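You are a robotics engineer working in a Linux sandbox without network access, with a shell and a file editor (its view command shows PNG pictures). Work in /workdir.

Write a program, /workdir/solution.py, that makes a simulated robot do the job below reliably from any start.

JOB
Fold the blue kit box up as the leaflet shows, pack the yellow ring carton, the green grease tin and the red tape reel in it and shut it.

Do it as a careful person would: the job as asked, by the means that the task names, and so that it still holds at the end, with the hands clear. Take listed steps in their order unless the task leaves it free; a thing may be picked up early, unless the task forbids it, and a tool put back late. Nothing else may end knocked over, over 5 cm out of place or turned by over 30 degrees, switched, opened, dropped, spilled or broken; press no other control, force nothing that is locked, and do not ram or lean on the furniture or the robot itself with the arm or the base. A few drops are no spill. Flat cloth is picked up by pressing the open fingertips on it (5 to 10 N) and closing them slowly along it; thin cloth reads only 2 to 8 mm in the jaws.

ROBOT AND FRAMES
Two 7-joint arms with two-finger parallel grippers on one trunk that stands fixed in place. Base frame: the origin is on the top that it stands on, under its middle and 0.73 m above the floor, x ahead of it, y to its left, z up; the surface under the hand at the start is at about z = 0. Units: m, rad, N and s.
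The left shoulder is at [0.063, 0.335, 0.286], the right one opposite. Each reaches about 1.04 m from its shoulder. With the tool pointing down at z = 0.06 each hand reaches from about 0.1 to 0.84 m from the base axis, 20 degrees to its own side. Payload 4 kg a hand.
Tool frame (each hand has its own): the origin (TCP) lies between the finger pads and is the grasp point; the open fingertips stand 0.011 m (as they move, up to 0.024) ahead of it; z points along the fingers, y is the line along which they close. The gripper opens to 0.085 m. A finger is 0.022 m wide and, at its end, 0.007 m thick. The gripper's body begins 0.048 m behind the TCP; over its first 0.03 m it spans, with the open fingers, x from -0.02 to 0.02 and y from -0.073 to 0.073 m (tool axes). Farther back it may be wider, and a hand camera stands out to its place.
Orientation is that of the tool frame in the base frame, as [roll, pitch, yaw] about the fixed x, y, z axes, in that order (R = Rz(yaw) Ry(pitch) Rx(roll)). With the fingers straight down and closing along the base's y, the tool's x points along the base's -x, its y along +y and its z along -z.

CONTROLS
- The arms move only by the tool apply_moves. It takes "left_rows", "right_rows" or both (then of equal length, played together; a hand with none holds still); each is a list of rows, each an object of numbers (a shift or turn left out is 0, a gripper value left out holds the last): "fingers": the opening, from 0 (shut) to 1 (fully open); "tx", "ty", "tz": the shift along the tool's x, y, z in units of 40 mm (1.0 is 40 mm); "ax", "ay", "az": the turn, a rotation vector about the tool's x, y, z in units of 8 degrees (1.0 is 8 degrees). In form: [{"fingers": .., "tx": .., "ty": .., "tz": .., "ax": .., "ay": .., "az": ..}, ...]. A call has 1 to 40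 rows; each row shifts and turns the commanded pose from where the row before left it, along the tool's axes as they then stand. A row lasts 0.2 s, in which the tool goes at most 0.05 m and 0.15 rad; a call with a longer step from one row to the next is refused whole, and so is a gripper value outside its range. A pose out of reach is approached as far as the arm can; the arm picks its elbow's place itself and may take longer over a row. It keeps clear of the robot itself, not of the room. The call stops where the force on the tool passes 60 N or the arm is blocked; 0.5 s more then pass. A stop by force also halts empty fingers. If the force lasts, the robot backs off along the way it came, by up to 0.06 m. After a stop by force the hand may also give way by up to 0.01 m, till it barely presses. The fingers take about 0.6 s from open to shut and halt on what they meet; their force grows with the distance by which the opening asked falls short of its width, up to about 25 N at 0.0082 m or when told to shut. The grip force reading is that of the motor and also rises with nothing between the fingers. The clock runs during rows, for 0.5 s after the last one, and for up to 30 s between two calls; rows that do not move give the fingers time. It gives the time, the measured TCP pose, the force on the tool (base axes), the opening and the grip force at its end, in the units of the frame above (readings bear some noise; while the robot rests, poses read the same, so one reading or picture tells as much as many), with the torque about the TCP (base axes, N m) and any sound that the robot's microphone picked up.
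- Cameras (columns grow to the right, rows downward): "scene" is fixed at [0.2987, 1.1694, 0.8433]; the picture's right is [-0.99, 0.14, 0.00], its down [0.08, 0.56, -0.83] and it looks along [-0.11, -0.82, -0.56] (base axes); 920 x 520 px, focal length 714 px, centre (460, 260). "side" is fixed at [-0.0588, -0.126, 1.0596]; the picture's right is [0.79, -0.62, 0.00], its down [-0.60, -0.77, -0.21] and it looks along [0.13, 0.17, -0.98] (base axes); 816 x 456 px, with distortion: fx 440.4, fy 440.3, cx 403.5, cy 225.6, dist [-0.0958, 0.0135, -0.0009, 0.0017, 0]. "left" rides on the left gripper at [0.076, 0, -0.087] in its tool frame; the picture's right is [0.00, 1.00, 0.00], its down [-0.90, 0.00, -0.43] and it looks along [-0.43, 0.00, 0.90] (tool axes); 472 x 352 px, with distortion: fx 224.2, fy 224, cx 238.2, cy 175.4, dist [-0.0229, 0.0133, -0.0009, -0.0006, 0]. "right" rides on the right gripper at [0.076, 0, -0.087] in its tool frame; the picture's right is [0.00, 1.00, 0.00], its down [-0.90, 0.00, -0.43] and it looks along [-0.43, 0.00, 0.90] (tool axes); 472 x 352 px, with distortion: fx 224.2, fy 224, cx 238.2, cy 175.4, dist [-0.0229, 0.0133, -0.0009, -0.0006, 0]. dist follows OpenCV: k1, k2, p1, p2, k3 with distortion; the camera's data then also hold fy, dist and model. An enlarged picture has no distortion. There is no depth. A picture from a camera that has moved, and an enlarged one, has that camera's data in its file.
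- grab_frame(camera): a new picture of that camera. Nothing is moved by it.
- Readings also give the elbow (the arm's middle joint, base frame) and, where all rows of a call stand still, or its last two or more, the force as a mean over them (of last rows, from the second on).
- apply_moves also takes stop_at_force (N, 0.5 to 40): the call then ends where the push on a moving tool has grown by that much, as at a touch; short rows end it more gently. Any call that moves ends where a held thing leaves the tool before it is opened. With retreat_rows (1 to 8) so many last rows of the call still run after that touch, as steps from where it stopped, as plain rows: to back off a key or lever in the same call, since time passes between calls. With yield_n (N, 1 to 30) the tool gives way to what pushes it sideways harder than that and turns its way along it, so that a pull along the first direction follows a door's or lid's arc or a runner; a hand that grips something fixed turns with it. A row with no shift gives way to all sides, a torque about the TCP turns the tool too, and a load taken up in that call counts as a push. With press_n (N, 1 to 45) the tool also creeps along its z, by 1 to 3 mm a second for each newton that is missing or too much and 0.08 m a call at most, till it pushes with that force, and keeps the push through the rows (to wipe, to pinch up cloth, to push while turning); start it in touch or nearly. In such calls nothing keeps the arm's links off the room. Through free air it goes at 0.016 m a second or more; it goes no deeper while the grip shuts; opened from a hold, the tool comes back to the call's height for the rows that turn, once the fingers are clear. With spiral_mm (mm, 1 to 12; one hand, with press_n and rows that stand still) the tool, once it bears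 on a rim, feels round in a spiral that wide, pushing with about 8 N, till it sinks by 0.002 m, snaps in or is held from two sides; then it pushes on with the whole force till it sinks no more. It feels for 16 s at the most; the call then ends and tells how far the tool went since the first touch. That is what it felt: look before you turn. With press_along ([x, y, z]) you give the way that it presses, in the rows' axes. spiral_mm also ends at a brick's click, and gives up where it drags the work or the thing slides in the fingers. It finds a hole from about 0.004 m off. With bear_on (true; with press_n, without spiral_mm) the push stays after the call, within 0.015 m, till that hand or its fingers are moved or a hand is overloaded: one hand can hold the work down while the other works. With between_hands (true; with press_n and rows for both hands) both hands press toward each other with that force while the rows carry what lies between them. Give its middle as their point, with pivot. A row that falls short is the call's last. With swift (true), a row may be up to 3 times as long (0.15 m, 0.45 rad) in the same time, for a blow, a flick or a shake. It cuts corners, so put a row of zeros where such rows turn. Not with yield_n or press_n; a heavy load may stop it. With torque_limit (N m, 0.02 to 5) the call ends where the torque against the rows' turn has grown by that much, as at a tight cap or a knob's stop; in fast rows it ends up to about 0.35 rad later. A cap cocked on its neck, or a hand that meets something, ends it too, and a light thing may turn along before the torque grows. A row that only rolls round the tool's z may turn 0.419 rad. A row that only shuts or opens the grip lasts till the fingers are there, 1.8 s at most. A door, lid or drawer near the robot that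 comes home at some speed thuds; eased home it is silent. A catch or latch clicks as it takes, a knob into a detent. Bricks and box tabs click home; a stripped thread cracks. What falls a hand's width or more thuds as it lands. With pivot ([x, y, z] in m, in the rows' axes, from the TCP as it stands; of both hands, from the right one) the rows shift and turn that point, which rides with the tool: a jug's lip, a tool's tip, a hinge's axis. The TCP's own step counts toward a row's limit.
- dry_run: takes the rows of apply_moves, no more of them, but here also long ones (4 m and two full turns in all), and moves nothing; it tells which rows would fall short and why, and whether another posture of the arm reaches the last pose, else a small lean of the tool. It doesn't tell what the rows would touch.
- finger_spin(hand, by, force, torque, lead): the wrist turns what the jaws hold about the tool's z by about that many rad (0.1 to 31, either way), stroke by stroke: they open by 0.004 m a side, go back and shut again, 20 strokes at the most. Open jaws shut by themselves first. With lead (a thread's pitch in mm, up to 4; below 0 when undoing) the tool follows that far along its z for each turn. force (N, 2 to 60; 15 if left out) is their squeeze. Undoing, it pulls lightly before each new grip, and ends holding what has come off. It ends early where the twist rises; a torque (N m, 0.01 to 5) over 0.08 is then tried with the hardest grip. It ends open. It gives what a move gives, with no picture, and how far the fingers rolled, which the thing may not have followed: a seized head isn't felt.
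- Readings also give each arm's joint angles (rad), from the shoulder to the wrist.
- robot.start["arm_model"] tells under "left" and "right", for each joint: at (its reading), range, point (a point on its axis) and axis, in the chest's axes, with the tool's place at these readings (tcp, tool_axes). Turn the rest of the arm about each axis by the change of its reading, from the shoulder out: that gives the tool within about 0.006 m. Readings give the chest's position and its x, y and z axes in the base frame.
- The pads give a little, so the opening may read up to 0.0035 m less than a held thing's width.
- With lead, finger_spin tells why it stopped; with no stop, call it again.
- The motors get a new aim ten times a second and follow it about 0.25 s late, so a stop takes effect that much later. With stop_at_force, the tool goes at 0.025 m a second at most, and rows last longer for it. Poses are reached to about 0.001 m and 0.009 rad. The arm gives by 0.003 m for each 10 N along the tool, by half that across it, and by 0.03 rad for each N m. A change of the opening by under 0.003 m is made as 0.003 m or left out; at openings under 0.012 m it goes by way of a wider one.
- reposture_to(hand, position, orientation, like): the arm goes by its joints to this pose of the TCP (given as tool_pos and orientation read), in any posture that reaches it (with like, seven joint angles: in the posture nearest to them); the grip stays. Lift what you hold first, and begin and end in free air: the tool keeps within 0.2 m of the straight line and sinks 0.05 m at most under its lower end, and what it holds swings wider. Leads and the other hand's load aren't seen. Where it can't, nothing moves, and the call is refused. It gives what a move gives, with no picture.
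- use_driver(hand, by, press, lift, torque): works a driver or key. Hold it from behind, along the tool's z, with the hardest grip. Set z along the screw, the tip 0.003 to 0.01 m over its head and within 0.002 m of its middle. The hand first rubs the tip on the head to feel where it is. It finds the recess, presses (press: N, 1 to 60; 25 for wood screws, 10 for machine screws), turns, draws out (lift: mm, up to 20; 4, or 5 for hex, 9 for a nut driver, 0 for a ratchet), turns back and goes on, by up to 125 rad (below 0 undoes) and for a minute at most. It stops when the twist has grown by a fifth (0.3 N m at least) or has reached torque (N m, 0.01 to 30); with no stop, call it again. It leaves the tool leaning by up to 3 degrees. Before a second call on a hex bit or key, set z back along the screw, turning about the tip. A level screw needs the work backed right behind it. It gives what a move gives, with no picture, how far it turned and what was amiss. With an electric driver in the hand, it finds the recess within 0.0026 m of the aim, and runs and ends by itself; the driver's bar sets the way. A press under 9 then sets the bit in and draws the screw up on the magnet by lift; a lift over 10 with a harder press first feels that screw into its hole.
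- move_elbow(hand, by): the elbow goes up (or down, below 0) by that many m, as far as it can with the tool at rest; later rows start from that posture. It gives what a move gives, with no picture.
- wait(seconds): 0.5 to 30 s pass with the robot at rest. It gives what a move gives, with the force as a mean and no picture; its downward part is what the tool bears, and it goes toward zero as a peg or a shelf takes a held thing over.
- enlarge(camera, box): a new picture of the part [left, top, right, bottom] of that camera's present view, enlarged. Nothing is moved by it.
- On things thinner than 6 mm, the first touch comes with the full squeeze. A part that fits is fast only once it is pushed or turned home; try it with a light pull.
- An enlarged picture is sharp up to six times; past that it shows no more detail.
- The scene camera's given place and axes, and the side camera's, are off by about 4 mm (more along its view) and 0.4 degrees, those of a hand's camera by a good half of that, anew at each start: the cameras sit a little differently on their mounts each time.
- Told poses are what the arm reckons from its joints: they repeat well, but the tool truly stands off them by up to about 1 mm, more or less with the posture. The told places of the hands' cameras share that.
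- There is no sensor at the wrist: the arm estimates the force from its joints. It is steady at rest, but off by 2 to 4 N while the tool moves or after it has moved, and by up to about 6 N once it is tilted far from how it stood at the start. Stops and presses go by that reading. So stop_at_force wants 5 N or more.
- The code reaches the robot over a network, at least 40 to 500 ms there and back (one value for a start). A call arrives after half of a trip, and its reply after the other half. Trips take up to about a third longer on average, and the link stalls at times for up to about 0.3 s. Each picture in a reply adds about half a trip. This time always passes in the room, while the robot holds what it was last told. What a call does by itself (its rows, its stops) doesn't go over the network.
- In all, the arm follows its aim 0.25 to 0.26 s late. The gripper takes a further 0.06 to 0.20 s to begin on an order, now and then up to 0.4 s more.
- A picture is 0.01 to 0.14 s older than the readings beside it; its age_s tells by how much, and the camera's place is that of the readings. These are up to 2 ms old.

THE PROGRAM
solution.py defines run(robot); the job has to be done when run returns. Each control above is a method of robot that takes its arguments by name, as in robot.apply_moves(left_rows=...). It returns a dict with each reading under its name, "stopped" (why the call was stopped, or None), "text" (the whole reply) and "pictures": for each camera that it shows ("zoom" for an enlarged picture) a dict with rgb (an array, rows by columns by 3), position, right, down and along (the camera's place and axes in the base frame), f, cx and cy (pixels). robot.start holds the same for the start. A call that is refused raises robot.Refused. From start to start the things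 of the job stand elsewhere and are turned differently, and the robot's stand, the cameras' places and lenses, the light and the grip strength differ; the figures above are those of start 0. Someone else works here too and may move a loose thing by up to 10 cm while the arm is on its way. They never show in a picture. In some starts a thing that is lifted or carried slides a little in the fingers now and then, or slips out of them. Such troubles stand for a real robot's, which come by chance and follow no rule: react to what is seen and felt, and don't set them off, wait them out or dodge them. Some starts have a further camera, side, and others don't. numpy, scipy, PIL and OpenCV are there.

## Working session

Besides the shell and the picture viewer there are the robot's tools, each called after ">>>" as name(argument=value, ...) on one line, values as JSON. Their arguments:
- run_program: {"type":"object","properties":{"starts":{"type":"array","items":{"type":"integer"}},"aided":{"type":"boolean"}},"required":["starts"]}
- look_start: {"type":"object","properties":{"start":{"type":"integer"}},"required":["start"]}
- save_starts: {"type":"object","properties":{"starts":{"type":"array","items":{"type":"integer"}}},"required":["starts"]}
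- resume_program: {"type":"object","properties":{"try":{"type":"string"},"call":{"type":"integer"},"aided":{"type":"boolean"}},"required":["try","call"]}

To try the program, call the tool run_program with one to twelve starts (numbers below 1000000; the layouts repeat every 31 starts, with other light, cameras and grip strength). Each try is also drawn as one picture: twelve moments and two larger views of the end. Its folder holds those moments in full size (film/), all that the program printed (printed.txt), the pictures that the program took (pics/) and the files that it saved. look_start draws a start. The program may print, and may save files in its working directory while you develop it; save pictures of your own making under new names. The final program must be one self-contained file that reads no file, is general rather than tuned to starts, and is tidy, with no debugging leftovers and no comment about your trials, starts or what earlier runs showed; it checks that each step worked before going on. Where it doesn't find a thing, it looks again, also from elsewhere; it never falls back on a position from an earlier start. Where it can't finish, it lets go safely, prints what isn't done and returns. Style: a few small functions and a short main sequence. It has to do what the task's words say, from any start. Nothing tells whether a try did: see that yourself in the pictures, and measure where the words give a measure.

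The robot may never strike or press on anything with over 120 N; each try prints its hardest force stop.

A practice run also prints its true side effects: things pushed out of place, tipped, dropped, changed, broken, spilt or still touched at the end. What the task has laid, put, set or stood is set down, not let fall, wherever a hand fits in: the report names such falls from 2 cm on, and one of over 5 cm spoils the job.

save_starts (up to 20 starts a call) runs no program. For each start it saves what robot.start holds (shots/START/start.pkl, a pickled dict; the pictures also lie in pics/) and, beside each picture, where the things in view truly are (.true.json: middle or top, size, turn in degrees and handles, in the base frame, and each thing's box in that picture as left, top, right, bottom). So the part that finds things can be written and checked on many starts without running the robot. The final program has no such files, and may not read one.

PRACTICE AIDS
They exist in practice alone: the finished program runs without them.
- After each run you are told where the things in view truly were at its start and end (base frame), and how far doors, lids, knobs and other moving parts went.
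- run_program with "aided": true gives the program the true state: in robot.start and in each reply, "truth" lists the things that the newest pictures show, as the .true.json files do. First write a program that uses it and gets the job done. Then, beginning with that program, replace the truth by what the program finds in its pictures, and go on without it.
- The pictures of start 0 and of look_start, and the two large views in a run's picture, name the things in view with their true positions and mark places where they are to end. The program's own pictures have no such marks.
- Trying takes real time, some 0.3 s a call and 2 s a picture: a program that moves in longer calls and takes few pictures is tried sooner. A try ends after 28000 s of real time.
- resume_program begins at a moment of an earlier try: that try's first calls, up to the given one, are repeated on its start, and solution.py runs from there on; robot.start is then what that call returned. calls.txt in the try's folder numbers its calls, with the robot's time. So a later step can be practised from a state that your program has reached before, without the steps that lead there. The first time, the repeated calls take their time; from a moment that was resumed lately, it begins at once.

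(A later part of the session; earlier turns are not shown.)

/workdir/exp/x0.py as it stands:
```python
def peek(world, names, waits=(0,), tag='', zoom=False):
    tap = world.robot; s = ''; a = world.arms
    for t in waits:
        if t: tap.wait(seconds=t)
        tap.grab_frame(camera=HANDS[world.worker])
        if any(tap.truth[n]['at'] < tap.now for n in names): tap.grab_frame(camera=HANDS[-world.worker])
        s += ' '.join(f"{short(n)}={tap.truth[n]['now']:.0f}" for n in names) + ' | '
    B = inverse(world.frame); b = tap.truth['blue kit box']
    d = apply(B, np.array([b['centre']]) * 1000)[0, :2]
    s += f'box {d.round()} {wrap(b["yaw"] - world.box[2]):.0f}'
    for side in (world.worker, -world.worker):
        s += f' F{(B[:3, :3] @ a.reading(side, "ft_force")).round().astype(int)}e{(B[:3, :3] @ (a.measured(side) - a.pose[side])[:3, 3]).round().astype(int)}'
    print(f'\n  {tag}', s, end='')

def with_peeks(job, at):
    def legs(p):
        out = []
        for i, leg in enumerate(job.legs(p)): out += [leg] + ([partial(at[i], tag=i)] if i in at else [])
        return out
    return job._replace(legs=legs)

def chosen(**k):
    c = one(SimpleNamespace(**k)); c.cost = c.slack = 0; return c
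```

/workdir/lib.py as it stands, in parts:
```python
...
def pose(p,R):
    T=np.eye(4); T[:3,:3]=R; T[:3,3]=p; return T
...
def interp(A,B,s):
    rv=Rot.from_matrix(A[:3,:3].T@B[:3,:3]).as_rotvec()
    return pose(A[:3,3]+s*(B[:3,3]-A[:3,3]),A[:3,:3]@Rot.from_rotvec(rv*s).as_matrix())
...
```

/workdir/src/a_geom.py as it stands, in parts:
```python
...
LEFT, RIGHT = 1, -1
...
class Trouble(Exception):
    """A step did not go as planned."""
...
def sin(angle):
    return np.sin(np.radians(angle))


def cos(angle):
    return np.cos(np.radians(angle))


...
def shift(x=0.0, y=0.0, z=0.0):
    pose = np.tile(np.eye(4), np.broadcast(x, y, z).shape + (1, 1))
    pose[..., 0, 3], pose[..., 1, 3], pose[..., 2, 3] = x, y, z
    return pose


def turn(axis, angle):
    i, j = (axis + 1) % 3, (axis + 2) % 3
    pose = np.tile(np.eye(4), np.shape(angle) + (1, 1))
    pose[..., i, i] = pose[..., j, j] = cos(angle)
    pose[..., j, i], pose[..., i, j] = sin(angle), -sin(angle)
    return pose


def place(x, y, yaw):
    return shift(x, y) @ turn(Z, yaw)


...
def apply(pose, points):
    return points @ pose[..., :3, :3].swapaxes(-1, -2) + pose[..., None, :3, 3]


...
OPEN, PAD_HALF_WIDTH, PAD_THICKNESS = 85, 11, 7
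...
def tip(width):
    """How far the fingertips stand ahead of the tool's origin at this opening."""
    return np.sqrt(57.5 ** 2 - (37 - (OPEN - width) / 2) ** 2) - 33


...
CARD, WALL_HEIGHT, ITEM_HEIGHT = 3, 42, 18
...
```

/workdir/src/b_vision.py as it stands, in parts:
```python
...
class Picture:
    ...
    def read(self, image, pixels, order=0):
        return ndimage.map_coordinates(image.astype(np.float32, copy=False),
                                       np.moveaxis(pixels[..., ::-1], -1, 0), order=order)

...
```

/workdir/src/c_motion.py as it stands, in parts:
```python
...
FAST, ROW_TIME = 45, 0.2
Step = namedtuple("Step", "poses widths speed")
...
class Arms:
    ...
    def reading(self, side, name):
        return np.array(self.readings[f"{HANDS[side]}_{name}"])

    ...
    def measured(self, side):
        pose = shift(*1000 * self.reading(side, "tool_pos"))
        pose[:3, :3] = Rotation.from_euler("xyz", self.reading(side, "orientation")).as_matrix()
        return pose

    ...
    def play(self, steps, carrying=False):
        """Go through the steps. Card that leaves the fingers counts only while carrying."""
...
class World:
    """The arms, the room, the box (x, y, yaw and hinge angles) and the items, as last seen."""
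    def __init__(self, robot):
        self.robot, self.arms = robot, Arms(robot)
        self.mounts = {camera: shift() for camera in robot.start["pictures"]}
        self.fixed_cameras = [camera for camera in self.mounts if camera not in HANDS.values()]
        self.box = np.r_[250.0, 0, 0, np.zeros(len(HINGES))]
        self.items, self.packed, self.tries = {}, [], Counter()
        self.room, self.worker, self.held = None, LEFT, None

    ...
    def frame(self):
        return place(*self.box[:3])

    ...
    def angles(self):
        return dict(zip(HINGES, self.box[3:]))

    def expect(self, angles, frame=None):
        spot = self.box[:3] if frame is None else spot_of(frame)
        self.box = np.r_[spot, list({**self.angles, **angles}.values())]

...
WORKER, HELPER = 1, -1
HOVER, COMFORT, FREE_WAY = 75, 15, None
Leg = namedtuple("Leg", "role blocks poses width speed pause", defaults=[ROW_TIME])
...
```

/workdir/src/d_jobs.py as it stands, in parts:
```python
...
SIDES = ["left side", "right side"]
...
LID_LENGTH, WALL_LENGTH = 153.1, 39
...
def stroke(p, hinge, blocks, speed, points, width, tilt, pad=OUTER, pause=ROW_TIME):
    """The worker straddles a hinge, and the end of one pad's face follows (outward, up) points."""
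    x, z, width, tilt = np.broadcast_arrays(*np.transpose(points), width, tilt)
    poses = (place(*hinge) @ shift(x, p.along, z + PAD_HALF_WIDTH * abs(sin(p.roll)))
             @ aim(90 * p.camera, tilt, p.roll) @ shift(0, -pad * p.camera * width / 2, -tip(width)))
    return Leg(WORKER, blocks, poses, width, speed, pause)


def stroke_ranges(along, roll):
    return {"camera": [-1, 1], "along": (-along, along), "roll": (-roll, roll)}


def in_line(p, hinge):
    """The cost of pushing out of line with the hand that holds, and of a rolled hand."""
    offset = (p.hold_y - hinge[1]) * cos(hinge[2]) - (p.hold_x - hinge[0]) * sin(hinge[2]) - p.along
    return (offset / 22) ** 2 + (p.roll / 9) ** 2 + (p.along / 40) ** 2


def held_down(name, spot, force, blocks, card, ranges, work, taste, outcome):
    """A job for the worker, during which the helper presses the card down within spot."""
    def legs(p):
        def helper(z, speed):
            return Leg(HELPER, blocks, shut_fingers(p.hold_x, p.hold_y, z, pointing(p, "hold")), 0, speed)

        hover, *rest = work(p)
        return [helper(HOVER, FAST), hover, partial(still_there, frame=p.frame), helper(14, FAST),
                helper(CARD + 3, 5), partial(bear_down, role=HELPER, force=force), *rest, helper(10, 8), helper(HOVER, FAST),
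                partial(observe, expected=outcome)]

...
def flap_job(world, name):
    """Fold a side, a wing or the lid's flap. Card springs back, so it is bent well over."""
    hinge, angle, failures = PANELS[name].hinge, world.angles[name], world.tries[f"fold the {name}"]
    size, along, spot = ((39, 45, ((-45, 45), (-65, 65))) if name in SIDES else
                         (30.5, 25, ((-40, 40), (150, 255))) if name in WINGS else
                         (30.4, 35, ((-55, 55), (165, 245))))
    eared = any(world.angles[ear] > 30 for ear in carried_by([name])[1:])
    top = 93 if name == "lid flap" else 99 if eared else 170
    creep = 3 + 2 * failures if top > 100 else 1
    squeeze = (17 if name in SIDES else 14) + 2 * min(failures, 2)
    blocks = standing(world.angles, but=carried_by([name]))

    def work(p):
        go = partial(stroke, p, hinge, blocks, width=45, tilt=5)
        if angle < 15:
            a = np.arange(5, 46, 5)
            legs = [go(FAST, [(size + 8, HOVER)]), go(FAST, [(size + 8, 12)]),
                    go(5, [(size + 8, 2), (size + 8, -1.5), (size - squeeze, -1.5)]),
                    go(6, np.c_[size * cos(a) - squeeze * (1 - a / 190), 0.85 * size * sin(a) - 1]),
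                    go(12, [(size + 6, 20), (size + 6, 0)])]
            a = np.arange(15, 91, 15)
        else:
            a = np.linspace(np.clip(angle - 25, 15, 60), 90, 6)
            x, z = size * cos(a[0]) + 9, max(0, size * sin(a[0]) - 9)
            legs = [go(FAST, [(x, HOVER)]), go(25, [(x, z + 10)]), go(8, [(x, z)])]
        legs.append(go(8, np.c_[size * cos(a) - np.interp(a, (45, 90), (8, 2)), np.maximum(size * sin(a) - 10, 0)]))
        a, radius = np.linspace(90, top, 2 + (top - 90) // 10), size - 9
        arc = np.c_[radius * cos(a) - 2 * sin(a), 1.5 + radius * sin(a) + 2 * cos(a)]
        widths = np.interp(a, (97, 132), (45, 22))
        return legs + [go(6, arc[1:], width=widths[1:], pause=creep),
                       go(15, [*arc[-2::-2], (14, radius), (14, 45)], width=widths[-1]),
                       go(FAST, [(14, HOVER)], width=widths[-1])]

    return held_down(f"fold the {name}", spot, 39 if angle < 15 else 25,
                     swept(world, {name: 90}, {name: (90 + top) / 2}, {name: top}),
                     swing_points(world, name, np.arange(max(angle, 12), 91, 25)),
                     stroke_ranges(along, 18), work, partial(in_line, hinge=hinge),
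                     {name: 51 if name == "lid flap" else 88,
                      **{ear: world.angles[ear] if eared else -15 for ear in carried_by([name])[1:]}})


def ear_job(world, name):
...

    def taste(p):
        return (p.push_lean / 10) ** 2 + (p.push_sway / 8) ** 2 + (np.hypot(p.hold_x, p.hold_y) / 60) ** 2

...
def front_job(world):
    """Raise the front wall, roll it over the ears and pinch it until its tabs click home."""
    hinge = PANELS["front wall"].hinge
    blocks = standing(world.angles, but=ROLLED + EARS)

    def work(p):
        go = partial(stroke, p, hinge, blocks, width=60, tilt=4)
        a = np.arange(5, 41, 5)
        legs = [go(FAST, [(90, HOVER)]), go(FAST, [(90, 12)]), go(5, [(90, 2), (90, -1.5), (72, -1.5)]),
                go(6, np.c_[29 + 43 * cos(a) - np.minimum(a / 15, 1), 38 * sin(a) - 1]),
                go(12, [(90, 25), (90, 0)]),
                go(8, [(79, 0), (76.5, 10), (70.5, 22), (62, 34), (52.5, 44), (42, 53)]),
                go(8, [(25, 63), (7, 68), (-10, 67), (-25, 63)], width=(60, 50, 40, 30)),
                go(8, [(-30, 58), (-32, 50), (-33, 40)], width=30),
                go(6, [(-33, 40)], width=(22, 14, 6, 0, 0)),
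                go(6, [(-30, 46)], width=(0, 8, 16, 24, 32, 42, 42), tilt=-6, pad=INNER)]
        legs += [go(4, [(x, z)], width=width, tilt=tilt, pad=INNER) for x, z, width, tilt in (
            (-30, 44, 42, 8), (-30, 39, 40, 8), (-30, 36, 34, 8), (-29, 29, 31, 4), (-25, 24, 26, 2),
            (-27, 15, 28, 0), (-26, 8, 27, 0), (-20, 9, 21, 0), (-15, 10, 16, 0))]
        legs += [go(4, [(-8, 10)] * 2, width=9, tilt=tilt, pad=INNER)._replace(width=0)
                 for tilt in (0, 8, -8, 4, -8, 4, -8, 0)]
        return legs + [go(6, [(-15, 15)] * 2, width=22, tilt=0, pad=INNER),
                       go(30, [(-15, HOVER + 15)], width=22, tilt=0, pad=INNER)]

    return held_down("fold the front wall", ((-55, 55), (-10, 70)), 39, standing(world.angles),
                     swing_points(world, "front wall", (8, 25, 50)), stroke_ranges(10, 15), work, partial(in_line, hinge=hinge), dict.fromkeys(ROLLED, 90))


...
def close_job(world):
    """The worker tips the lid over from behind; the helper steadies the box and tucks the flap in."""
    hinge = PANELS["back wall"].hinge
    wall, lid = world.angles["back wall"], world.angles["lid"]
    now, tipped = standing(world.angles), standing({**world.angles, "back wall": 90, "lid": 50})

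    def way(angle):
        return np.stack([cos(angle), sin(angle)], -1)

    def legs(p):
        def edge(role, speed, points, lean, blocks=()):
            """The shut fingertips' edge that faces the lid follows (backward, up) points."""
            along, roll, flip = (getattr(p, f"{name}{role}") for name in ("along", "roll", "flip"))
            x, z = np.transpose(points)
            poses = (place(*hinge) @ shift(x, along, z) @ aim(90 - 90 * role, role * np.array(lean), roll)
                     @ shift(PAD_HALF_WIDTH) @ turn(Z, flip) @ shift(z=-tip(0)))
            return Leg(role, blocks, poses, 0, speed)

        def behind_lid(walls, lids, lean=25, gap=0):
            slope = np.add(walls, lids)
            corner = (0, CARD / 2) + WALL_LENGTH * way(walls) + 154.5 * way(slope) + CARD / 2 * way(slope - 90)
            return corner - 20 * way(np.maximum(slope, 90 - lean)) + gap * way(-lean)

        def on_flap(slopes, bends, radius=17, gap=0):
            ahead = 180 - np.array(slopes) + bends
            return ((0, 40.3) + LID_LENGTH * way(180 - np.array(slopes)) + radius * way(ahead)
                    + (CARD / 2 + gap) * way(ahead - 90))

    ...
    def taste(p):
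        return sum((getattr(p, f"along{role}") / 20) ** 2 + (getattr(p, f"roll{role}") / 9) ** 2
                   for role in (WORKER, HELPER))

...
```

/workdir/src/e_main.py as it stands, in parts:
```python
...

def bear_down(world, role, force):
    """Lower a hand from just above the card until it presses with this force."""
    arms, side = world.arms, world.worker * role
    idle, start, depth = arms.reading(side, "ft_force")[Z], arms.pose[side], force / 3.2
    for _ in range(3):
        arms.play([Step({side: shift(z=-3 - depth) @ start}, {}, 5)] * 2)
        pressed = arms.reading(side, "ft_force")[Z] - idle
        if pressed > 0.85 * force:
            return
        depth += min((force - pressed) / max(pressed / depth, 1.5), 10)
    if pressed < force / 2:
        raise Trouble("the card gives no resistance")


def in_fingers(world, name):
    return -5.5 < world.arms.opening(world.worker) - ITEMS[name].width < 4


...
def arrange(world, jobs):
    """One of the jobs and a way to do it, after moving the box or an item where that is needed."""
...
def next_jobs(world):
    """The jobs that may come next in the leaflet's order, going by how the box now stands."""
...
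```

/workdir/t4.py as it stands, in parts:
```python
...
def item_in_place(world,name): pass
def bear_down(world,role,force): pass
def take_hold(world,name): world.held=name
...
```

View /workdir/v/a.png

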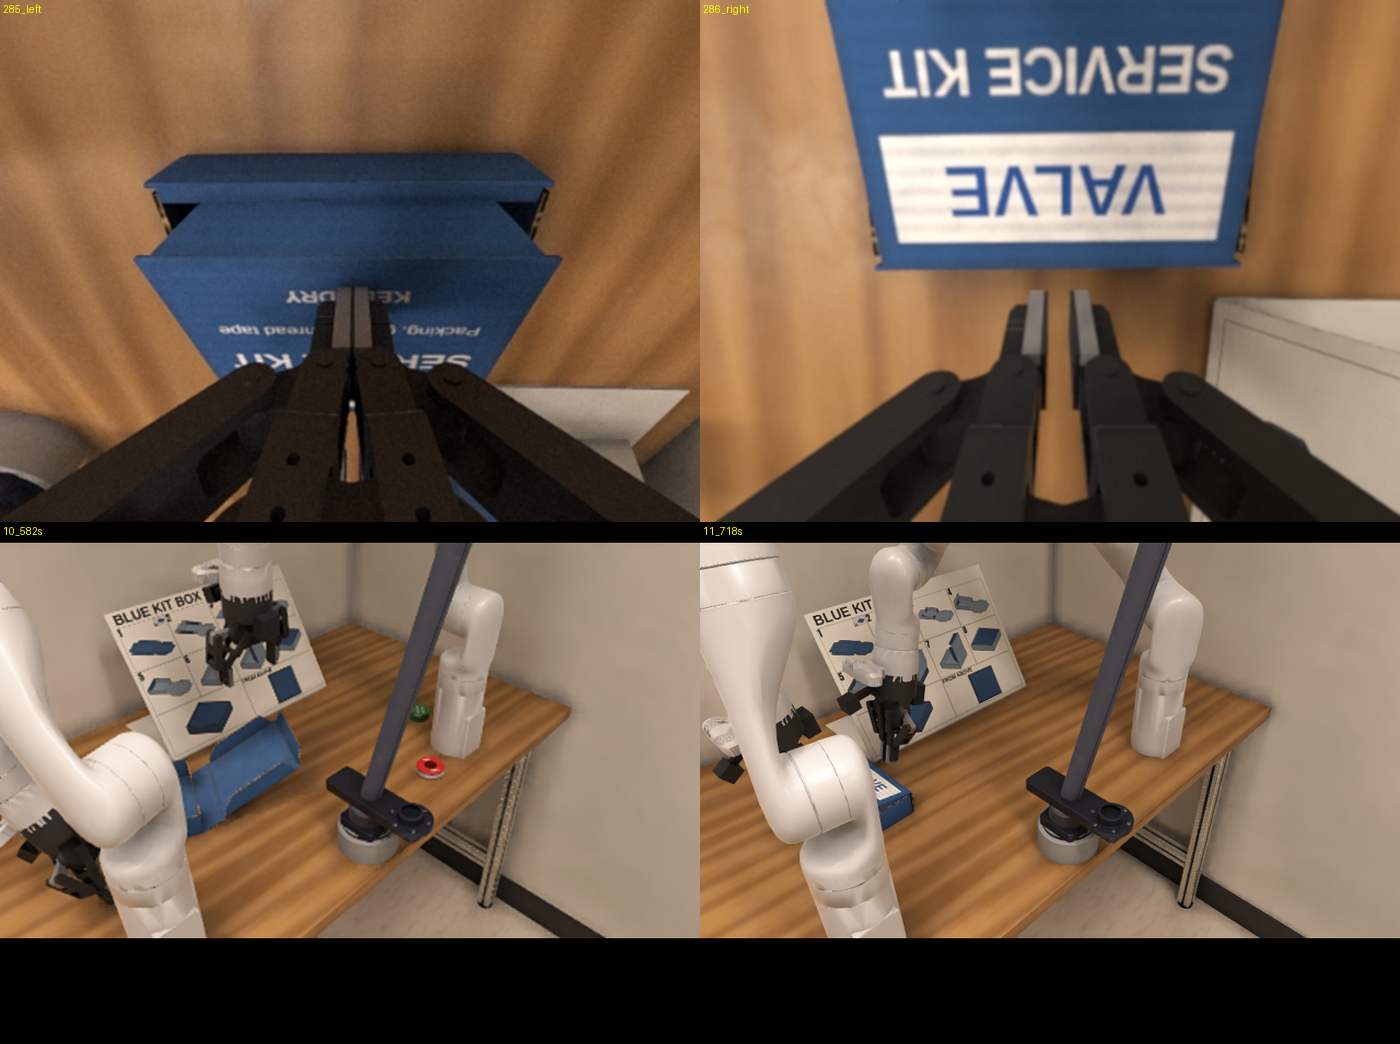

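```bash
cd /workdir; python3 - <<'E'
def sub(f,a,b,n=1):
    s=open(f).read(); assert s.count(a)>=1,(f,a); open(f,'w').write(s.replace(a,b) if n==0 else s.replace(a,b,n))
c='src/c_motion.py'; d='src/d_jobs.py'; e='src/e_main.py'
s=open(e).read(); i=s.index('def bear_down'); j=s.index('def in_fingers')
s=s[:i]+'''def push_on(world, role, via, way, force, stiffness):
    """Go by these shifts in the box's frame, then on along way until the hand meets this force.

    Returns how far along way the hand was sent, and how far of that it gave way."""
    arms, side, axes = world.arms, world.worker * role, world.frame[:3, :3]
    start, depth, way = arms.pose[side], force / stiffness, axes @ way
    world.idle_force = arms.reading(side, "ft_force")
    steps = [Step({side: shift(*axes @ point) @ start}, {}, 5) for point in via]
    for _ in range(6):
        arms.play(steps + [Step({side: shift(*axes @ via[-1] + depth * way) @ start}, {}, 5)] * 2)
        steps, met = [], (world.idle_force - arms.reading(side, "ft_force")) @ way
        yielded = (arms.pose[side] - arms.measured(side))[:3, 3] @ way
        if met > 0.88 * force:
            return depth, yielded
        depth += np.clip((force - met) * max(yielded / max(met, 1), 1 / stiffness), 1, 12 if met > 12 else 4)
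    raise Trouble("the card gives no resistance")


def bear_down(world, force):
    push_on(world, HELPER, [(0, 0, CARD - NEAR)], (0, 0, -1), force, 3.2)


def catch_edge(world, hinge, choice):
    """Run the pad along the table against a flat panel's edge, which also shows where that is."""
    out = np.array([cos(hinge[2]), sin(hinge[2]), 0])
    depth, yielded = push_on(world, WORKER, [(0, 0, -NEAR - 2), (0, 0, -NEAR - 2) - NEAR * out], -out, 11, 2)
    beyond = np.clip(depth - yielded + 0.8, -5, 8)
    world.expect({}, world.frame @ shift(*-beyond * out))
    choice.squeeze = depth - beyond


def edge_is_held(world, hinge):
    push = world.arms.reading(world.worker, "ft_force") - world.idle_force
    if push @ world.frame[:3, :3] @ (cos(hinge[2]), sin(hinge[2]), 0) < 3.5:
        raise Trouble("the edge has slipped off the pad")


'''+s[j:]
open(e,'w').write(s)
sub(c,'self.room, self.worker, self.held = None, LEFT, None','self.room, self.worker, self.held, self.idle_force = None, LEFT, None, None')
sub(c,'HOVER, COMFORT, FREE_WAY = 75, 15, None','HOVER, NEAR, COMFORT, FREE_WAY = 75, 9, 15, None')
sub(d,'''helper(14, FAST),
                helper(CARD + 3, 5), partial(bear_down, role=HELPER, force=force), *rest,''','''helper(NEAR, 30),
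                partial(bear_down, force=force), *rest,''')
sub(d,'''def stroke_ranges(along, roll):
    return {"camera": [-1, 1], "along": (-along, along), "roll": (-roll, roll)}
''','''def stroke_ranges(along, roll):
    return {"camera": [-1, 1], "along": (-along, along), "roll": (-roll, roll), "squeeze": [6]}


def peel(p, hinge, blocks, size, radius, width):
    """Bend a flat panel up a little by the friction of one pad's lowest corner on its edge."""
    def go(speed, x, z):
        corner = PAD_HALF_WIDTH * np.sign(p.roll + 1e-9)
        twist = shift(x, p.along + corner) @ turn(Z, 0.5 * corner) @ shift(0, -p.along - corner)
        leg = stroke(p, (0, 0, 0), blocks, speed, np.c_[np.zeros(np.size(z)), z], width, 5)
        return leg._replace(poses=place(*hinge) @ twist @ leg.poses)

    a = np.arange(5, 36, 5)
    return [go(FAST, size + NEAR, HOVER), go(30, size + NEAR, NEAR), partial(catch_edge, hinge=hinge, choice=p),
            go(5, size - radius * (1 - cos(a)) - p.squeeze, radius * sin(a) - 0.5),
            partial(edge_is_held, hinge=hinge), go(12, size + 6, (20, 0))]
''')
s=open(d).read(); i=s.index("            a = np.arange(5, 46, 5)\n"); j=s.index("        else:\n            a = np.linspace(np.clip")
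s=s[:i]+"            legs, a = peel(p, hinge, blocks, size, size, 45), np.arange(15, 91, 15)\n"+s[j:]
s=s.replace("    squeeze = (17 if name in SIDES else 14) + 2 * min(failures, 2)\n","")
i=s.index("        a = np.arange(5, 41, 5)\n"); j=s.index("                go(8, [(79, 0), (76.5")
s=s[:i]+"        legs = [*peel(p, hinge, blocks, 82, 43, 60),\n"+s[j:]
s=s.replace('spot, 39 if angle < 15 else 25,','spot, 34 if angle < 15 else 25,').replace('((-55, 55), (-10, 70)), 39,','((-55, 55), (-10, 70)), 34,')
open(d,'w').write(s)
sub('t4.py','def bear_down(world,role,force): pass','def bear_down(world,force): pass\ndef catch_edge(world,hinge,choice): pass\ndef edge_is_held(world,hinge): pass')
E
cat > exp/x5.py <<'E'
def run0(robot):
    world = World(robot); tap = world.robot; G = globals(); p0 = perform
    def perf(world, job, c):
        if job.name.startswith('shut'):
            f = partial(peek, names=['back wall', 'lid', 'lid flap'])
            job = with_peeks(job, {i: f for i in (9, 12, 14, 16, 17, 18, 19, 21, 22)})
            p0(world, job, c); raise Stop
        p0(world, job, c)
    G['perform'] = perf
    perf(world, *arrange(world, next_jobs(world)))
E
./mk2 exp/r1.py exp/x0.py exp/x5.py; timeout 300 python3 t4.py 6 | tail
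```

```text
6 sim 430 cpu 40 ls:R18/2 set:L3/15 move:L6/9[283, 463, 107] rs:L3/5 rfe:L2/9 rbe:L5/6 lbe:R8/0 move:L1/12[266, 450, 169] lfe:L2/15 fw:L3/10 llw:R12/13 move:L1/16[482, 542, 122] rlw:L3/10 lf:R6/10 move:L1/31[319, 436, 58] raise:L2/15 pack:L1/20 pack:L6/10 pack:L17/0 move:L2/30[285, 414, 32] shut:L2/11
```

>>> resume_program(try="058_start8", call=229, aided=true)

```text
start 8: the program crashed; ended at 720 s after 31 calls; force stops 1, the hardest at 74 N; side effects: kit box lid is still touched; picture: runs/063_start8/film.png
truly, at the start (base frame, m): blue kit box middle [0.214, 0.049, 0.002], turned -172.0 degrees; yellow ring carton middle [0.186, 0.325, 0.009], turned 36.0 degrees; blue kit box inside top [0.214, 0.047, 0.003], turned -172.0 degrees; green grease tin middle [0.176, -0.363, 0.009], turned 133.0 degrees; red tape reel middle [0.038, -0.222, 0.009], turned 64.0 degrees; leaflet middle [0.511, -0.101, 0.133], turned -90.0 degrees; blue kit box left lid wing middle [0.332, -0.137, 0.002], turned to 0.0 degrees (shut 90.0, open 0.0); blue kit box lid flap middle [0.253, -0.237, 0.002], turned to 0.0 degrees (shut 90.0, open 0.0); blue kit box lid middle [0.241, -0.147, 0.002], turned to 0.0 degrees (shut 90.0, open 0.0); blue kit box left front ear middle [0.3, 0.164, 0.002], turned to 0.0 degrees (shut 90.0, open 0.0); blue kit box left side middle [0.314, 0.063, 0.002], turned to 0.0 degrees (shut 90.0, open 0.0); blue kit box left back ear middle [0.327, -0.037, 0.002], turned to 0.0 degrees (shut 90.0, open 0.0); blue kit box front wall middle [0.2, 0.149, 0.002], turned to -0.0 degrees (shut 90.0, open 0.0); blue kit box wall top middle [0.197, 0.172, 0.002], turned to 0.0 degrees (shut 90.0, open 0.0); blue kit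 box inner wall middle [0.194, 0.194, 0.002], turned to 0.0 degrees (shut 90.0, open 0.0); blue kit box right lid wing middle [0.15, -0.162, 0.002], turned to 0.0 degrees (shut 90.0, open 0.0)
truly, at the end (base frame, m): blue kit box middle [0.319, 0.217, 0.002], turned 180.0 degrees; yellow ring carton middle [0.313, 0.182, 0.012], turned -1.0 degrees; blue kit box inside top [0.319, 0.215, 0.003], turned 180.0 degrees; green grease tin middle [0.34, 0.247, 0.012], turned 96.0 degrees; red tape reel middle [0.278, 0.239, 0.012], turned -24.0 degrees; blue kit box back wall middle [0.319, 0.134, 0.021], turned to 85.5 degrees (shut 90.0, open 0.0); blue kit box lid flap middle [0.32, 0.287, 0.055], turned to 84.9 degrees (shut 90.0, open 0.0); blue kit box wall top middle [0.32, 0.295, 0.04], turned to 94.0 degrees (shut 90.0, open 0.0); blue kit box left back ear middle [0.378, 0.138, 0.021], turned to 89.1 degrees (shut 90.0, open 0.0); blue kit box lid middle [0.319, 0.207, 0.055], turned to 83.6 degrees (shut 90.0, open 0.0); blue kit box right back ear middle [0.26, 0.139, 0.02], turned to 89.3 degrees (shut 90.0, open 0.0); blue kit box inner wall middle [0.32, 0.292, 0.021], turned to 84.9 degrees (shut 90.0, open 0.0); blue kit box front wall middle [0.32, 0.299, 0.021], turned to 89.2 degrees (shut 90.0, open 0.0); blue kit box left front ear middle [0.377, 0.295, 0.021], turned to 89.5 degrees (shut 90.0, open 0.0); blue kit box right front ear middle [0.263, 0.296, 0.02], turned to 89.5 degrees (shut 90.0, open 0.0); blue kit box left lid wing middle [0.396, 0.212, 0.041], turned to 92.4 degrees (shut 90.0, open 0.0)
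truly, parts that move: blue kit box left lid wing turns from 90 (shut) to 0 (open) degrees: 0 at the start, 0 to 115.9 on the way, 92.4 at the end; blue kit box lid flap turns from 90 (shut) to 0 (open) degrees: 0 at the start, 0 to 87.1 on the way, 84.9 at the end; blue kit box lid turns from 90 (shut) to 0 (open) degrees: 0 at the start, -0.4 to 83.6 on the way, 83.6 at the end; blue kit box left front ear turns from 90 (shut) to 0 (open) degrees: 0 at the start, -30.7 to 98.7 on the way, 89.5 at the end; blue kit box left side turns from 90 (shut) to 0 (open) degrees: 0 at the start, 0 to 88.6 on the way, 88.5 at the end; blue kit box left back ear turns from 90 (shut) to 0 (open) degrees: 0 at the start, -30.7 to 89.9 on the way, 89.1 at the end; blue kit box front wall turns from 90 (shut) to 0 (open) degrees: -0 at the start, -0.1 to 91 on the way, 89.2 at the end; blue kit box wall top turns from 90 (shut) to 0 (open) degrees: 0 at the start, 0 to 94 on the way, 94 at the end
[229 659s] move the box L1/15    ! LOST 
    ! LOST 

[237 678s] shut the lid R1/15
  9 bw=26 l=49 lf=47 | box [2. 0.] 0 F[0 3 2]e[ 0  0 -1] F[ 2  0 10]e[ 1 -1  3]
  12 bw=26 l=61 lf=47 | box [ 2. -3.] 0 F[2 2 1]e[-1  0 -1] F[ 0  1 -2]e[ 1  1 -1]
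  14 bw=26 l=68 lf=53 | box [ 2. -1.] 0 F[2 1 1]e[-1  0  0] F[0 1 2]e[0 0 0]
  16 bw=91 l=68 lf=53 | box [ 2. -1.] 0 F[1 1 1]e[ 0 -1 -1] F[0 1 2]e[0 0 0]
  17 bw=85 l=80 lf=86 | box [2. 0.] 0 F[0 4 2]e[-1  2  0] F[ 1 -4  2]e[ 0 -2  0]
  18 bw=86 l=83 lf=87 | box [2. 0.] 0 F[0 4 2]e[-1  2 -1] F[ 1 -2  3]e[ 0 -1  1]
  19 bw=85 l=83 lf=85 | box [ 2. -2.] 0 F[0 1 0]e[-1  0  0] F[ 2  2 -1]e[1 0 0] TROUBLE stopped in row 12 (left hand): the force on the tool passed its limit at 74 N (the readings are from after the stop); the commanded pose is now the me
end 720s cpu 7
Traceback (most recent call last):
  File "solution.py", line 1881, in run
    try: run0(tap)
         ~~~~^^^^^
  File "solution.py", line 1916, in run0
    perf(world, *arrange(world, next_jobs(world)))
    ~~~~^^^^^^^^^^^^^^^^^^^^^^^^^^^^^^^^^^^^^^^^^^
  File "solution.py", line 1913, in perf
    p0(world, job, c); raise Stop
    ~~^^^^^^^^^^^^^^^
  File "solution.py", line 1838, in perf
    try: perform0(world, job, c)
         ~~~~~~~~^^^^^^^^^^^^^^^
  File "solution.py", line 1668, in perform
    arms.play(steps, carrying=bool(world.held))
    ~~~~~~~~~^^^^^^^^^^^^^^^^^^^^^^^^^^^^^^^^^^
  File "solution.py", line 761, in play
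    raise Trouble(stopped)
<run_path>.Trouble: stopped in row 12 (left hand): the force on the tool passed its limit at 74 N (the readings are from after the stop); the commanded pose is now the measured one
```

```bash
cd /workdir; python3 - <<'E'
def sub(f,a,b,n=1):
    s=open(f).read(); assert s.count(a)>=1,(f,a); open(f,'w').write(s.replace(a,b) if n==0 else s.replace(a,b,n))
c='src/c_motion.py'; d='src/d_jobs.py'; e='src/e_main.py'
s=open(d).read(); i=s.index('        def on_flap('); j=s.index('    def taste(p):\n        return sum((getattr')
s=s[:i]+'''        def on_flap(slopes, bends, radius=15, gap=0):
            slopes = np.minimum(slopes, 180 - wall - lid)
            ahead = 180 - slopes + np.maximum(bends, flap)
            return ((3, 40.3) + LID_LENGTH * way(180 - slopes) + radius * way(ahead)
                    + (CARD / 2 + gap) * way(ahead - 90))

        def on_front(depth):
            return (-157.4, 45.4) + depth * way(-65)

        push, steady = partial(edge, WORKER), partial(edge, HELPER)
        start, walls = behind_lid(wall, lid, gap=35), np.linspace(wall, 90, 13)
        bent = max(lid, 10)
        lids = np.interp(np.arange(13), (0, 5), (lid, bent))
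        if wall + lid < 150:
            tip_over = [
                steady(FAST, [on_front(-50)], 25, now), push(FAST, [start + (0, 70)], 25, now),
                partial(still_there, frame=p.frame),
                steady(FAST, [on_front(-8)], 25), steady(4, [on_front(5)], 25),
                push(FAST, [start], 25), push(8, [behind_lid(wall, lid, gap=-2)], 25),
                push(20, behind_lid(walls[:6], lids[:6], gap=-2), 25),
                push(20, behind_lid(walls[6:], lids[6:]), 25),
                push(20, behind_lid(90, np.linspace(bent, max(bent, 50), 9)), 25),
                steady(5, [on_front(-5)], 25), steady(FAST, [on_front(-35) - (30, 0)], 25, tipped),
                push(15, behind_lid(90, np.linspace(max(bent, 53), 62, 4), 28), 28),
                steady(FAST, [on_flap(28, 51, 60) + (0, 40), on_flap(28, 51, gap=15)], 28),
                steady(6, on_flap((28, 25, 22), 52), 28),
                push(FAST, [behind_lid(90, 62, 28) + 30 * way(62), (15, 100), (15, 25)], (28, 15, 15)),
                push(6, [(3, 25)], 15)]
        else:
            tip_over = [steady(FAST, [on_flap(28, 0, gap=20) + (-10, 50)], 28, now), push(FAST, [(20, 100)], 15, now),
                        partial(still_there, frame=p.frame), push(FAST, [(15, 25)], 15), push(6, [(3, 25)], 15),
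                        steady(FAST, [on_flap(28, 0, gap=15)], 28), steady(6, on_flap((28, 25, 22), 52), 28)]
        return [*tip_over,
                steady(5, on_flap([19] + [17] * 7, (53, 56, 66, 76, 86, 96, 106, 112)), (24, 20, *[18] * 6)),
                steady(5, on_flap((14, 11, 7), (110, 108, 106)), (17, 16, 15)),
                steady(5, [on_flap(7, 106) + (-18, 5)], 15),
                steady(FAST, [on_flap(7, 106) + (-18, 40), (-116, 90)], (15, 10)), steady(10, [(-116, 66)], 10),
                press_lid, steady(6, [(-116, 62)], 10),
                push(FAST, [(20, 25), (30, 110)], 15), steady(FAST, [(-140, 130)], 10),
                partial(observe, expected={"back wall": 88, "lid": 90, "lid flap": 90})]

'''+s[j:]
s=s.replace('''wall, lid = world.angles["back wall"], world.angles["lid"]''','''wall, lid, flap = (world.angles[name] for name in ("back wall", "lid", "lid flap"))''')
s=s.replace('''            slopes = np.minimum(slopes, 180 - wall - lid)
''','''            slopes = np.minimum(slopes, max(180 - wall - lid, 7))
''')
open(d,'w').write(s)
sub(e,'for _ in range(6):\n        arms.play(steps','for _ in range(9):\n        arms.play(steps')
sub(e,'''def in_fingers(''','''def press_lid(world):
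    push_on(world, HELPER, [(0, 0, 0)], (0, 0, -1), 18, 3.2)
    if apply(world.arms.measured(-world.worker), np.array([(0, 0, tip(0))]))[0, 2] > WALL_HEIGHT + 6:
        raise Trouble("the lid does not go down")


def in_fingers(''')
sub('t4.py','def edge_is_held','def press_lid(world): pass\ndef edge_is_held')
E
cat > exp/x5.py <<'E'
def run0(robot):
    world = World(robot); tap = world.robot; G = globals(); p0 = perform
    def perf(world, job, c):
        if job.name.startswith('shut'):
            f = partial(peek, names=['back wall', 'lid', 'lid flap'])
            job = with_peeks(job, {i: f for i in (16, 17, 18, 19, 21, 22, 23, 25)})
            p0(world, job, c); print(world.arms.measured(LEFT)[2,3]); raise Stop
        p0(world, job, c)
    G['perform'] = perf
    perf(world, *arrange(world, next_jobs(world)))
E
./mk2 exp/r1.py exp/x0.py exp/x5.py
```

```text
(no output)
```

>>> resume_program(try="058_start8", call=229, aided=true)

```text
start 8: the program crashed; ended at 727 s after 33 calls; force stops 0; side effects: kit box back is still touched; picture: runs/064_start8/film.png
truly, at the start (base frame, m): blue kit box middle [0.214, 0.049, 0.002], turned -172.0 degrees; yellow ring carton middle [0.186, 0.325, 0.009], turned 36.0 degrees; blue kit box inside top [0.214, 0.047, 0.003], turned -172.0 degrees; green grease tin middle [0.176, -0.363, 0.009], turned 133.0 degrees; red tape reel middle [0.038, -0.222, 0.009], turned 64.0 degrees; leaflet middle [0.511, -0.101, 0.133], turned -90.0 degrees; blue kit box left lid wing middle [0.332, -0.137, 0.002], turned to 0.0 degrees (shut 90.0, open 0.0); blue kit box lid flap middle [0.253, -0.237, 0.002], turned to 0.0 degrees (shut 90.0, open 0.0); blue kit box lid middle [0.241, -0.147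, 0.002], turned to 0.0 degrees (shut 90.0, open 0.0); blue kit box left front ear middle [0.3, 0.164, 0.002], turned to 0.0 degrees (shut 90.0, open 0.0); blue kit box left side middle [0.314, 0.063, 0.002], turned to 0.0 degrees (shut 90.0, open 0.0); blue kit box left back ear middle [0.327, -0.037, 0.002], turned to 0.0 degrees (shut 90.0, open 0.0); blue kit box front wall middle [0.2, 0.149, 0.002], turned to -0.0 degrees (shut 90.0, open 0.0); blue kit box wall top middle [0.197, 0.172, 0.002], turned to 0.0 degrees (shut 90.0, open 0.0); blue kit box inner wall middle [0.194, 0.194, 0.002], turned to 0.0 degrees (shut 90.0, open 0.0); blue kit box right lid wing middle [0.15, -0.162, 0.002], turned to 0.0 degrees (shut 90.0, open 0.0)
truly, at the end (base frame, m): blue kit box middle [0.321, 0.228, 0.002], turned 179.0 degrees; yellow ring carton middle [0.314, 0.193, 0.012], turned -1.0 degrees; blue kit box inside top [0.321, 0.227, 0.003], turned 179.0 degrees; green grease tin middle [0.343, 0.258, 0.012], turned 96.0 degrees; red tape reel middle [0.28, 0.251, 0.012], turned -25.0 degrees; blue kit box back wall middle [0.319, 0.137, 0.019], turned to 60.6 degrees (shut 90.0, open 0.0); blue kit box wall top middle [0.322, 0.307, 0.041], turned to 86.9 degrees (shut 90.0, open 0.0); blue kit box inner wall middle [0.322, 0.303, 0.022], turned to 92.0 degrees (shut 90.0, open 0.0); blue kit box front wall middle [0.322, 0.31, 0.021], turned to 89.2 degrees (shut 90.0, open 0.0); blue kit box left back ear middle [0.379, 0.148, 0.021], turned to 88.2 degrees (shut 90.0, open 0.0); blue kit box lid middle [0.319, 0.153, 0.108], turned to 48.9 degrees (shut 90.0, open 0.0); blue kit box right back ear middle [0.261, 0.151, 0.02], turned to 89.0 degrees (shut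 90.0, open 0.0); blue kit box left side middle [0.403, 0.227, 0.021], turned to 88.7 degrees (shut 90.0, open 0.0); blue kit box right side middle [0.24, 0.23, 0.021], turned to 91.5 degrees (shut 90.0, open 0.0); blue kit box left lid wing middle [0.396, 0.167, 0.105], turned to 92.5 degrees (shut 90.0, open 0.0); blue kit box right lid wing middle [0.242, 0.169, 0.105], turned to 89.3 degrees (shut 90.0, open 0.0)
truly, parts that move: blue kit box left lid wing turns from 90 (shut) to 0 (open) degrees: 0 at the start, 0 to 93.2 on the way, 92.5 at the end; blue kit box lid flap turns from 90 (shut) to 0 (open) degrees: 0 at the start, 0 to 79.5 on the way, 62 at the end; blue kit box lid turns from 90 (shut) to 0 (open) degrees: 0 at the start, -0.1 to 82.9 on the way, 48.9 at the end; blue kit box left front ear turns from 90 (shut) to 0 (open) degrees: 0 at the start, 0 to 89.5 on the way, 89.5 at the end; blue kit box left side turns from 90 (shut) to 0 (open) degrees: 0 at the start, 0 to 88.7 on the way, 88.7 at the end; blue kit box left back ear turns from 90 (shut) to 0 (open) degrees: 0 at the start, 0 to 90.1 on the way, 88.2 at the end; blue kit box front wall turns from 90 (shut) to 0 (open) degrees: -0 at the start, -0 to 90.8 on the way, 89.2 at the end; blue kit box wall top turns from 90 (shut) to 0 (open) degrees: 0 at the start, 0 to 86.9 on the way, 86.9 at the end
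[229 659s] move the box L1/15    ! LOST 
    ! LOST 

[237 678s] shut the lid R1/15
  16 bw=91 l=68 lf=51 | box [2. 1.] 0 F[0 2 0]e[-1  0 -1] F[2 0 2]e[ 1  0 -1]
  17 bw=85 l=81 lf=76 | box [1. 3.] 0 F[0 8 2]e[-1  3 -1] F[ 0 -7  3]e[-1 -3  0]
  18 bw=85 l=83 lf=80 | box [1. 3.] 0 F[0 8 2]e[-1  4 -1] F[  1 -13  14]e[-3 -5  6]
  19 bw=86 l=83 lf=62 | box [2. 0.] 0 F[0 3 0]e[-1  0 -1] F[1 2 1]e[0 0 0]
  21 bw=61 l=49 lf=62 | box [  1. -15.] 0 F[1 1 0]e[-1  0 -1] F[2 1 0]e[ 0  0 -1] TROUBLE the card gives no resistance
end 727s cpu 7
Traceback (most recent call last):
  File "solution.py", line 1895, in run
    try: run0(tap)
         ~~~~^^^^^
  File "solution.py", line 1930, in run0
    perf(world, *arrange(world, next_jobs(world)))
    ~~~~^^^^^^^^^^^^^^^^^^^^^^^^^^^^^^^^^^^^^^^^^^
  File "solution.py", line 1927, in perf
    p0(world, job, c); print(world.arms.measured(LEFT)[2,3]); raise Stop
    ~~^^^^^^^^^^^^^^^
  File "solution.py", line 1852, in perf
    try: perform0(world, job, c)
         ~~~~~~~~^^^^^^^^^^^^^^^
  File "solution.py", line 1687, in perform
    leg(world)
    ~~~^^^^^^^
  File "solution.py", line 1632, in press_lid
    push_on(world, HELPER, [(0, 0, 0)], (0, 0, -1), 18, 3.2)
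    ~~~~~~~^^^^^^^^^^^^^^^^^^^^^^^^^^^^^^^^^^^^^^^^^^^^^^^^^
  File "solution.py", line 1609, in push_on
    raise Trouble("the card gives no resistance")
<run_path>.Trouble: the card gives no resistance
```

```bash
cd /workdir; python3 - <<'E'
def sub(f,a,b,n=1):
    s=open(f).read(); assert s.count(a)>=1,(f,a); open(f,'w').write(s.replace(a,b) if n==0 else s.replace(a,b,n))
d='src/d_jobs.py'
sub(d,'radius=15, gap=0','radius=22, gap=0')
sub(d,'''on_flap([19] + [17] * 7, (53, 56, 66, 76, 86, 96, 106, 112)), (24, 20, *[18] * 6)),
                steady(5, on_flap((14, 11, 7), (110, 108, 106)), (17, 16, 15)),
                steady(5, [on_flap(7, 106) + (-18, 5)], 15),
                steady(FAST, [on_flap(7, 106) + (-18, 40), (-116, 90)]''','''on_flap([20] + [18] * 7, (54, 58, 68, 78, 88, 98, 108, 117)), (24, 20, *[18] * 6)),
                steady(5, on_flap((15, 12, 9.5), (114, 111, 108)), (17, 16, 15)),
                steady(5, [on_flap(9.5, 108) + (-20, 4)], 15),
                steady(FAST, [on_flap(9.5, 108) + (-20, 40), (-116, 90)]''')
sub(d,'max(180 - wall - lid, 7))','max(180 - wall - lid, 12))')
E
cat > exp/x5.py <<'E'
def split(job, which):
    def legs(p):
        out = []
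        for i, leg in enumerate(job.legs(p)):
            out += [leg._replace(poses=leg.poses[:, k:k + 1], width=np.broadcast_to(leg.width, leg.poses.shape[1])[k]) for k in range(leg.poses.shape[1])] if i in which else [leg]
        return out
    return job._replace(legs=legs)
def run0(robot):
    world = World(robot); tap = world.robot; G = globals(); p0 = perform
    def perf(world, job, c):
        if job.name.startswith('shut'):
            f = partial(peek, names=['back wall', 'lid', 'lid flap'])
            job = with_peeks(split(job, (17, 18)), {i: f for i in (16, 18, 20, 22, 24, 26, 27, 28, 30, 31, 34)})
            p0(world, job, c); print(world.arms.measured(LEFT)[2,3]); raise Stop
        p0(world, job, c)
    G['perform'] = perf
    perf(world, *arrange(world, next_jobs(world)))
E
./mk2 exp/r1.py exp/x0.py exp/x5.py
```

```text
(no output)
```

>>> resume_program(try="058_start8", call=229, aided=true)

```text
start 8: the program ran to its end; ended at 737 s after 44 calls; force stops 0; side effects: none; picture: runs/065_start8/film.png
truly, at the start (base frame, m): blue kit box middle [0.214, 0.049, 0.002], turned -172.0 degrees; yellow ring carton middle [0.186, 0.325, 0.009], turned 36.0 degrees; blue kit box inside top [0.214, 0.047, 0.003], turned -172.0 degrees; green grease tin middle [0.176, -0.363, 0.009], turned 133.0 degrees; red tape reel middle [0.038, -0.222, 0.009], turned 64.0 degrees; leaflet middle [0.511, -0.101, 0.133], turned -90.0 degrees; blue kit box left lid wing middle [0.332, -0.137, 0.002], turned to 0.0 degrees (shut 90.0, open 0.0); blue kit box lid flap middle [0.253, -0.237, 0.002], turned to 0.0 degrees (shut 90.0, open 0.0); blue kit box lid middle [0.241, -0.147, 0.002], turned to 0.0 degrees (shut 90.0, open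 0.0); blue kit box left front ear middle [0.3, 0.164, 0.002], turned to 0.0 degrees (shut 90.0, open 0.0); blue kit box left side middle [0.314, 0.063, 0.002], turned to 0.0 degrees (shut 90.0, open 0.0); blue kit box left back ear middle [0.327, -0.037, 0.002], turned to 0.0 degrees (shut 90.0, open 0.0); blue kit box front wall middle [0.2, 0.149, 0.002], turned to -0.0 degrees (shut 90.0, open 0.0); blue kit box wall top middle [0.197, 0.172, 0.002], turned to 0.0 degrees (shut 90.0, open 0.0); blue kit box inner wall middle [0.194, 0.194, 0.002], turned to 0.0 degrees (shut 90.0, open 0.0); blue kit box right lid wing middle [0.15, -0.162, 0.002], turned to 0.0 degrees (shut 90.0, open 0.0)
truly, at the end (base frame, m): blue kit box middle [0.32, 0.214, 0.002], turned 179.0 degrees; yellow ring carton middle [0.313, 0.179, 0.012], turned -1.0 degrees; blue kit box inside top [0.32, 0.213, 0.003], turned 179.0 degrees; red tape reel middle [0.278, 0.238, 0.012], turned -25.0 degrees; blue kit box wall top middle [0.321, 0.293, 0.041], turned to 79.8 degrees (shut 90.0, open 0.0); blue kit box back wall middle [0.319, 0.132, 0.021], turned to 87.0 degrees (shut 90.0, open 0.0); blue kit box inner wall middle [0.321, 0.289, 0.023], turned to 99.0 degrees (shut 90.0, open 0.0); blue kit box front wall middle [0.321, 0.296, 0.021], turned to 89.3 degrees (shut 90.0, open 0.0); blue kit box lid flap middle [0.321, 0.284, 0.019], turned to 84.0 degrees (shut 90.0, open 0.0); blue kit box left back ear middle [0.378, 0.135, 0.021], turned to 89.5 degrees (shut 90.0, open 0.0); blue kit box right back ear middle [0.26, 0.137, 0.02], turned to 89.4 degrees (shut 90.0, open 0.0); blue kit box lid middle [0.32, 0.207, 0.037], turned to 95.5 degrees (shut 90.0, open 0.0); blue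 kit box left lid wing middle [0.396, 0.208, 0.022], turned to 92.1 degrees (shut 90.0, open 0.0); blue kit box left side middle [0.401, 0.213, 0.021], turned to 89.6 degrees (shut 90.0, open 0.0); blue kit box right lid wing middle [0.243, 0.21, 0.022], turned to 89.3 degrees (shut 90.0, open 0.0); blue kit box right side middle [0.239, 0.215, 0.021], turned to 91.5 degrees (shut 90.0, open 0.0)
truly, parts that move: blue kit box left lid wing turns from 90 (shut) to 0 (open) degrees: 0 at the start, 0 to 93.2 on the way, 92.1 at the end; blue kit box lid flap turns from 90 (shut) to 0 (open) degrees: 0 at the start, 0 to 108.9 on the way, 84 at the end; blue kit box lid turns from 90 (shut) to 0 (open) degrees: 0 at the start, -0.1 to 95.5 on the way, 95.5 at the end; blue kit box left front ear turns from 90 (shut) to 0 (open) degrees: 0 at the start, 0 to 89.5 on the way, 89.5 at the end; blue kit box left side turns from 90 (shut) to 0 (open) degrees: 0 at the start, 0 to 89.6 on the way, 89.6 at the end; blue kit box left back ear turns from 90 (shut) to 0 (open) degrees: 0 at the start, 0 to 90.1 on the way, 89.5 at the end; blue kit box front wall turns from 90 (shut) to 0 (open) degrees: -0 at the start, -0 to 90.6 on the way, 89.3 at the end; blue kit box wall top turns from 90 (shut) to 0 (open) degrees: 0 at the start, 0 to 79.8 on the way, 79.8 at the end
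[229 659s] move the box L1/15    ! LOST 
    ! LOST 

[237 678s] shut the lid R1/15
  16 bw=91 l=68 lf=54 | box [2. 1.] 0 F[ 0  2 -1]e[ 0  1 -1] F[1 2 1]e[0 0 0]
  18 bw=90 l=72 lf=57 | box [2. 2.] 0 F[-1  4  0]e[0 1 0] F[2 1 1]e[0 0 0]
  20 bw=87 l=76 lf=72 | box [2. 1.] 0 F[1 5 0]e[-1  1 -1] F[-1 -3  1]e[ 0 -1  0]
  22 bw=85 l=78 lf=87 | box [2. 1.] 0 F[1 6 1]e[-1  2 -1] F[ 0 -5  0]e[ 0 -2  0]
  24 bw=85 l=78 lf=109 | box [2. 1.] 0 F[1 6 0]e[-1  2 -1] F[ 0 -3  2]e[ 0 -2  0]
  26 bw=86 l=83 lf=106 | box [2. 1.] 0 F[0 5 0]e[-1  1 -1] F[ 3 -2  2]e[ 0 -1  0]
  27 bw=86 l=85 lf=105 | box [2. 1.] 0 F[0 5 0]e[-1  1 -1] F[ 3 -2  8]e[0 0 2]
  28 bw=86 l=85 lf=89 | box [ 2. -1.] 0 F[0 2 0]e[-1  0 -1] F[ 2  2 -2]e[ 0  0 -1]
  30 bw=86 l=86 lf=89 | box [ 2. -1.] 0 F[0 2 0]e[-1  0 -1] F[2 2 3]e[ 0 -1  0]
  31 bw=87 l=96 lf=84 | box [ 2. -1.] 0 F[0 1 0]e[-1  0 -1] F[ 3  2 20]e[0 0 6]
  34 bw=87 l=96 lf=84 | box [ 2. -1.] 0 F[ 0 -1 -1]e[0 0 0] F[1 2 0]e[ 0 -1  0]    !  y 217/214, bw 95/87, l 87/96, lf 70/84
    bw=95 l=87 lf=70 moved 4mm -0deg clicks 2

151.60000000000002
end 736s cpu 10
```

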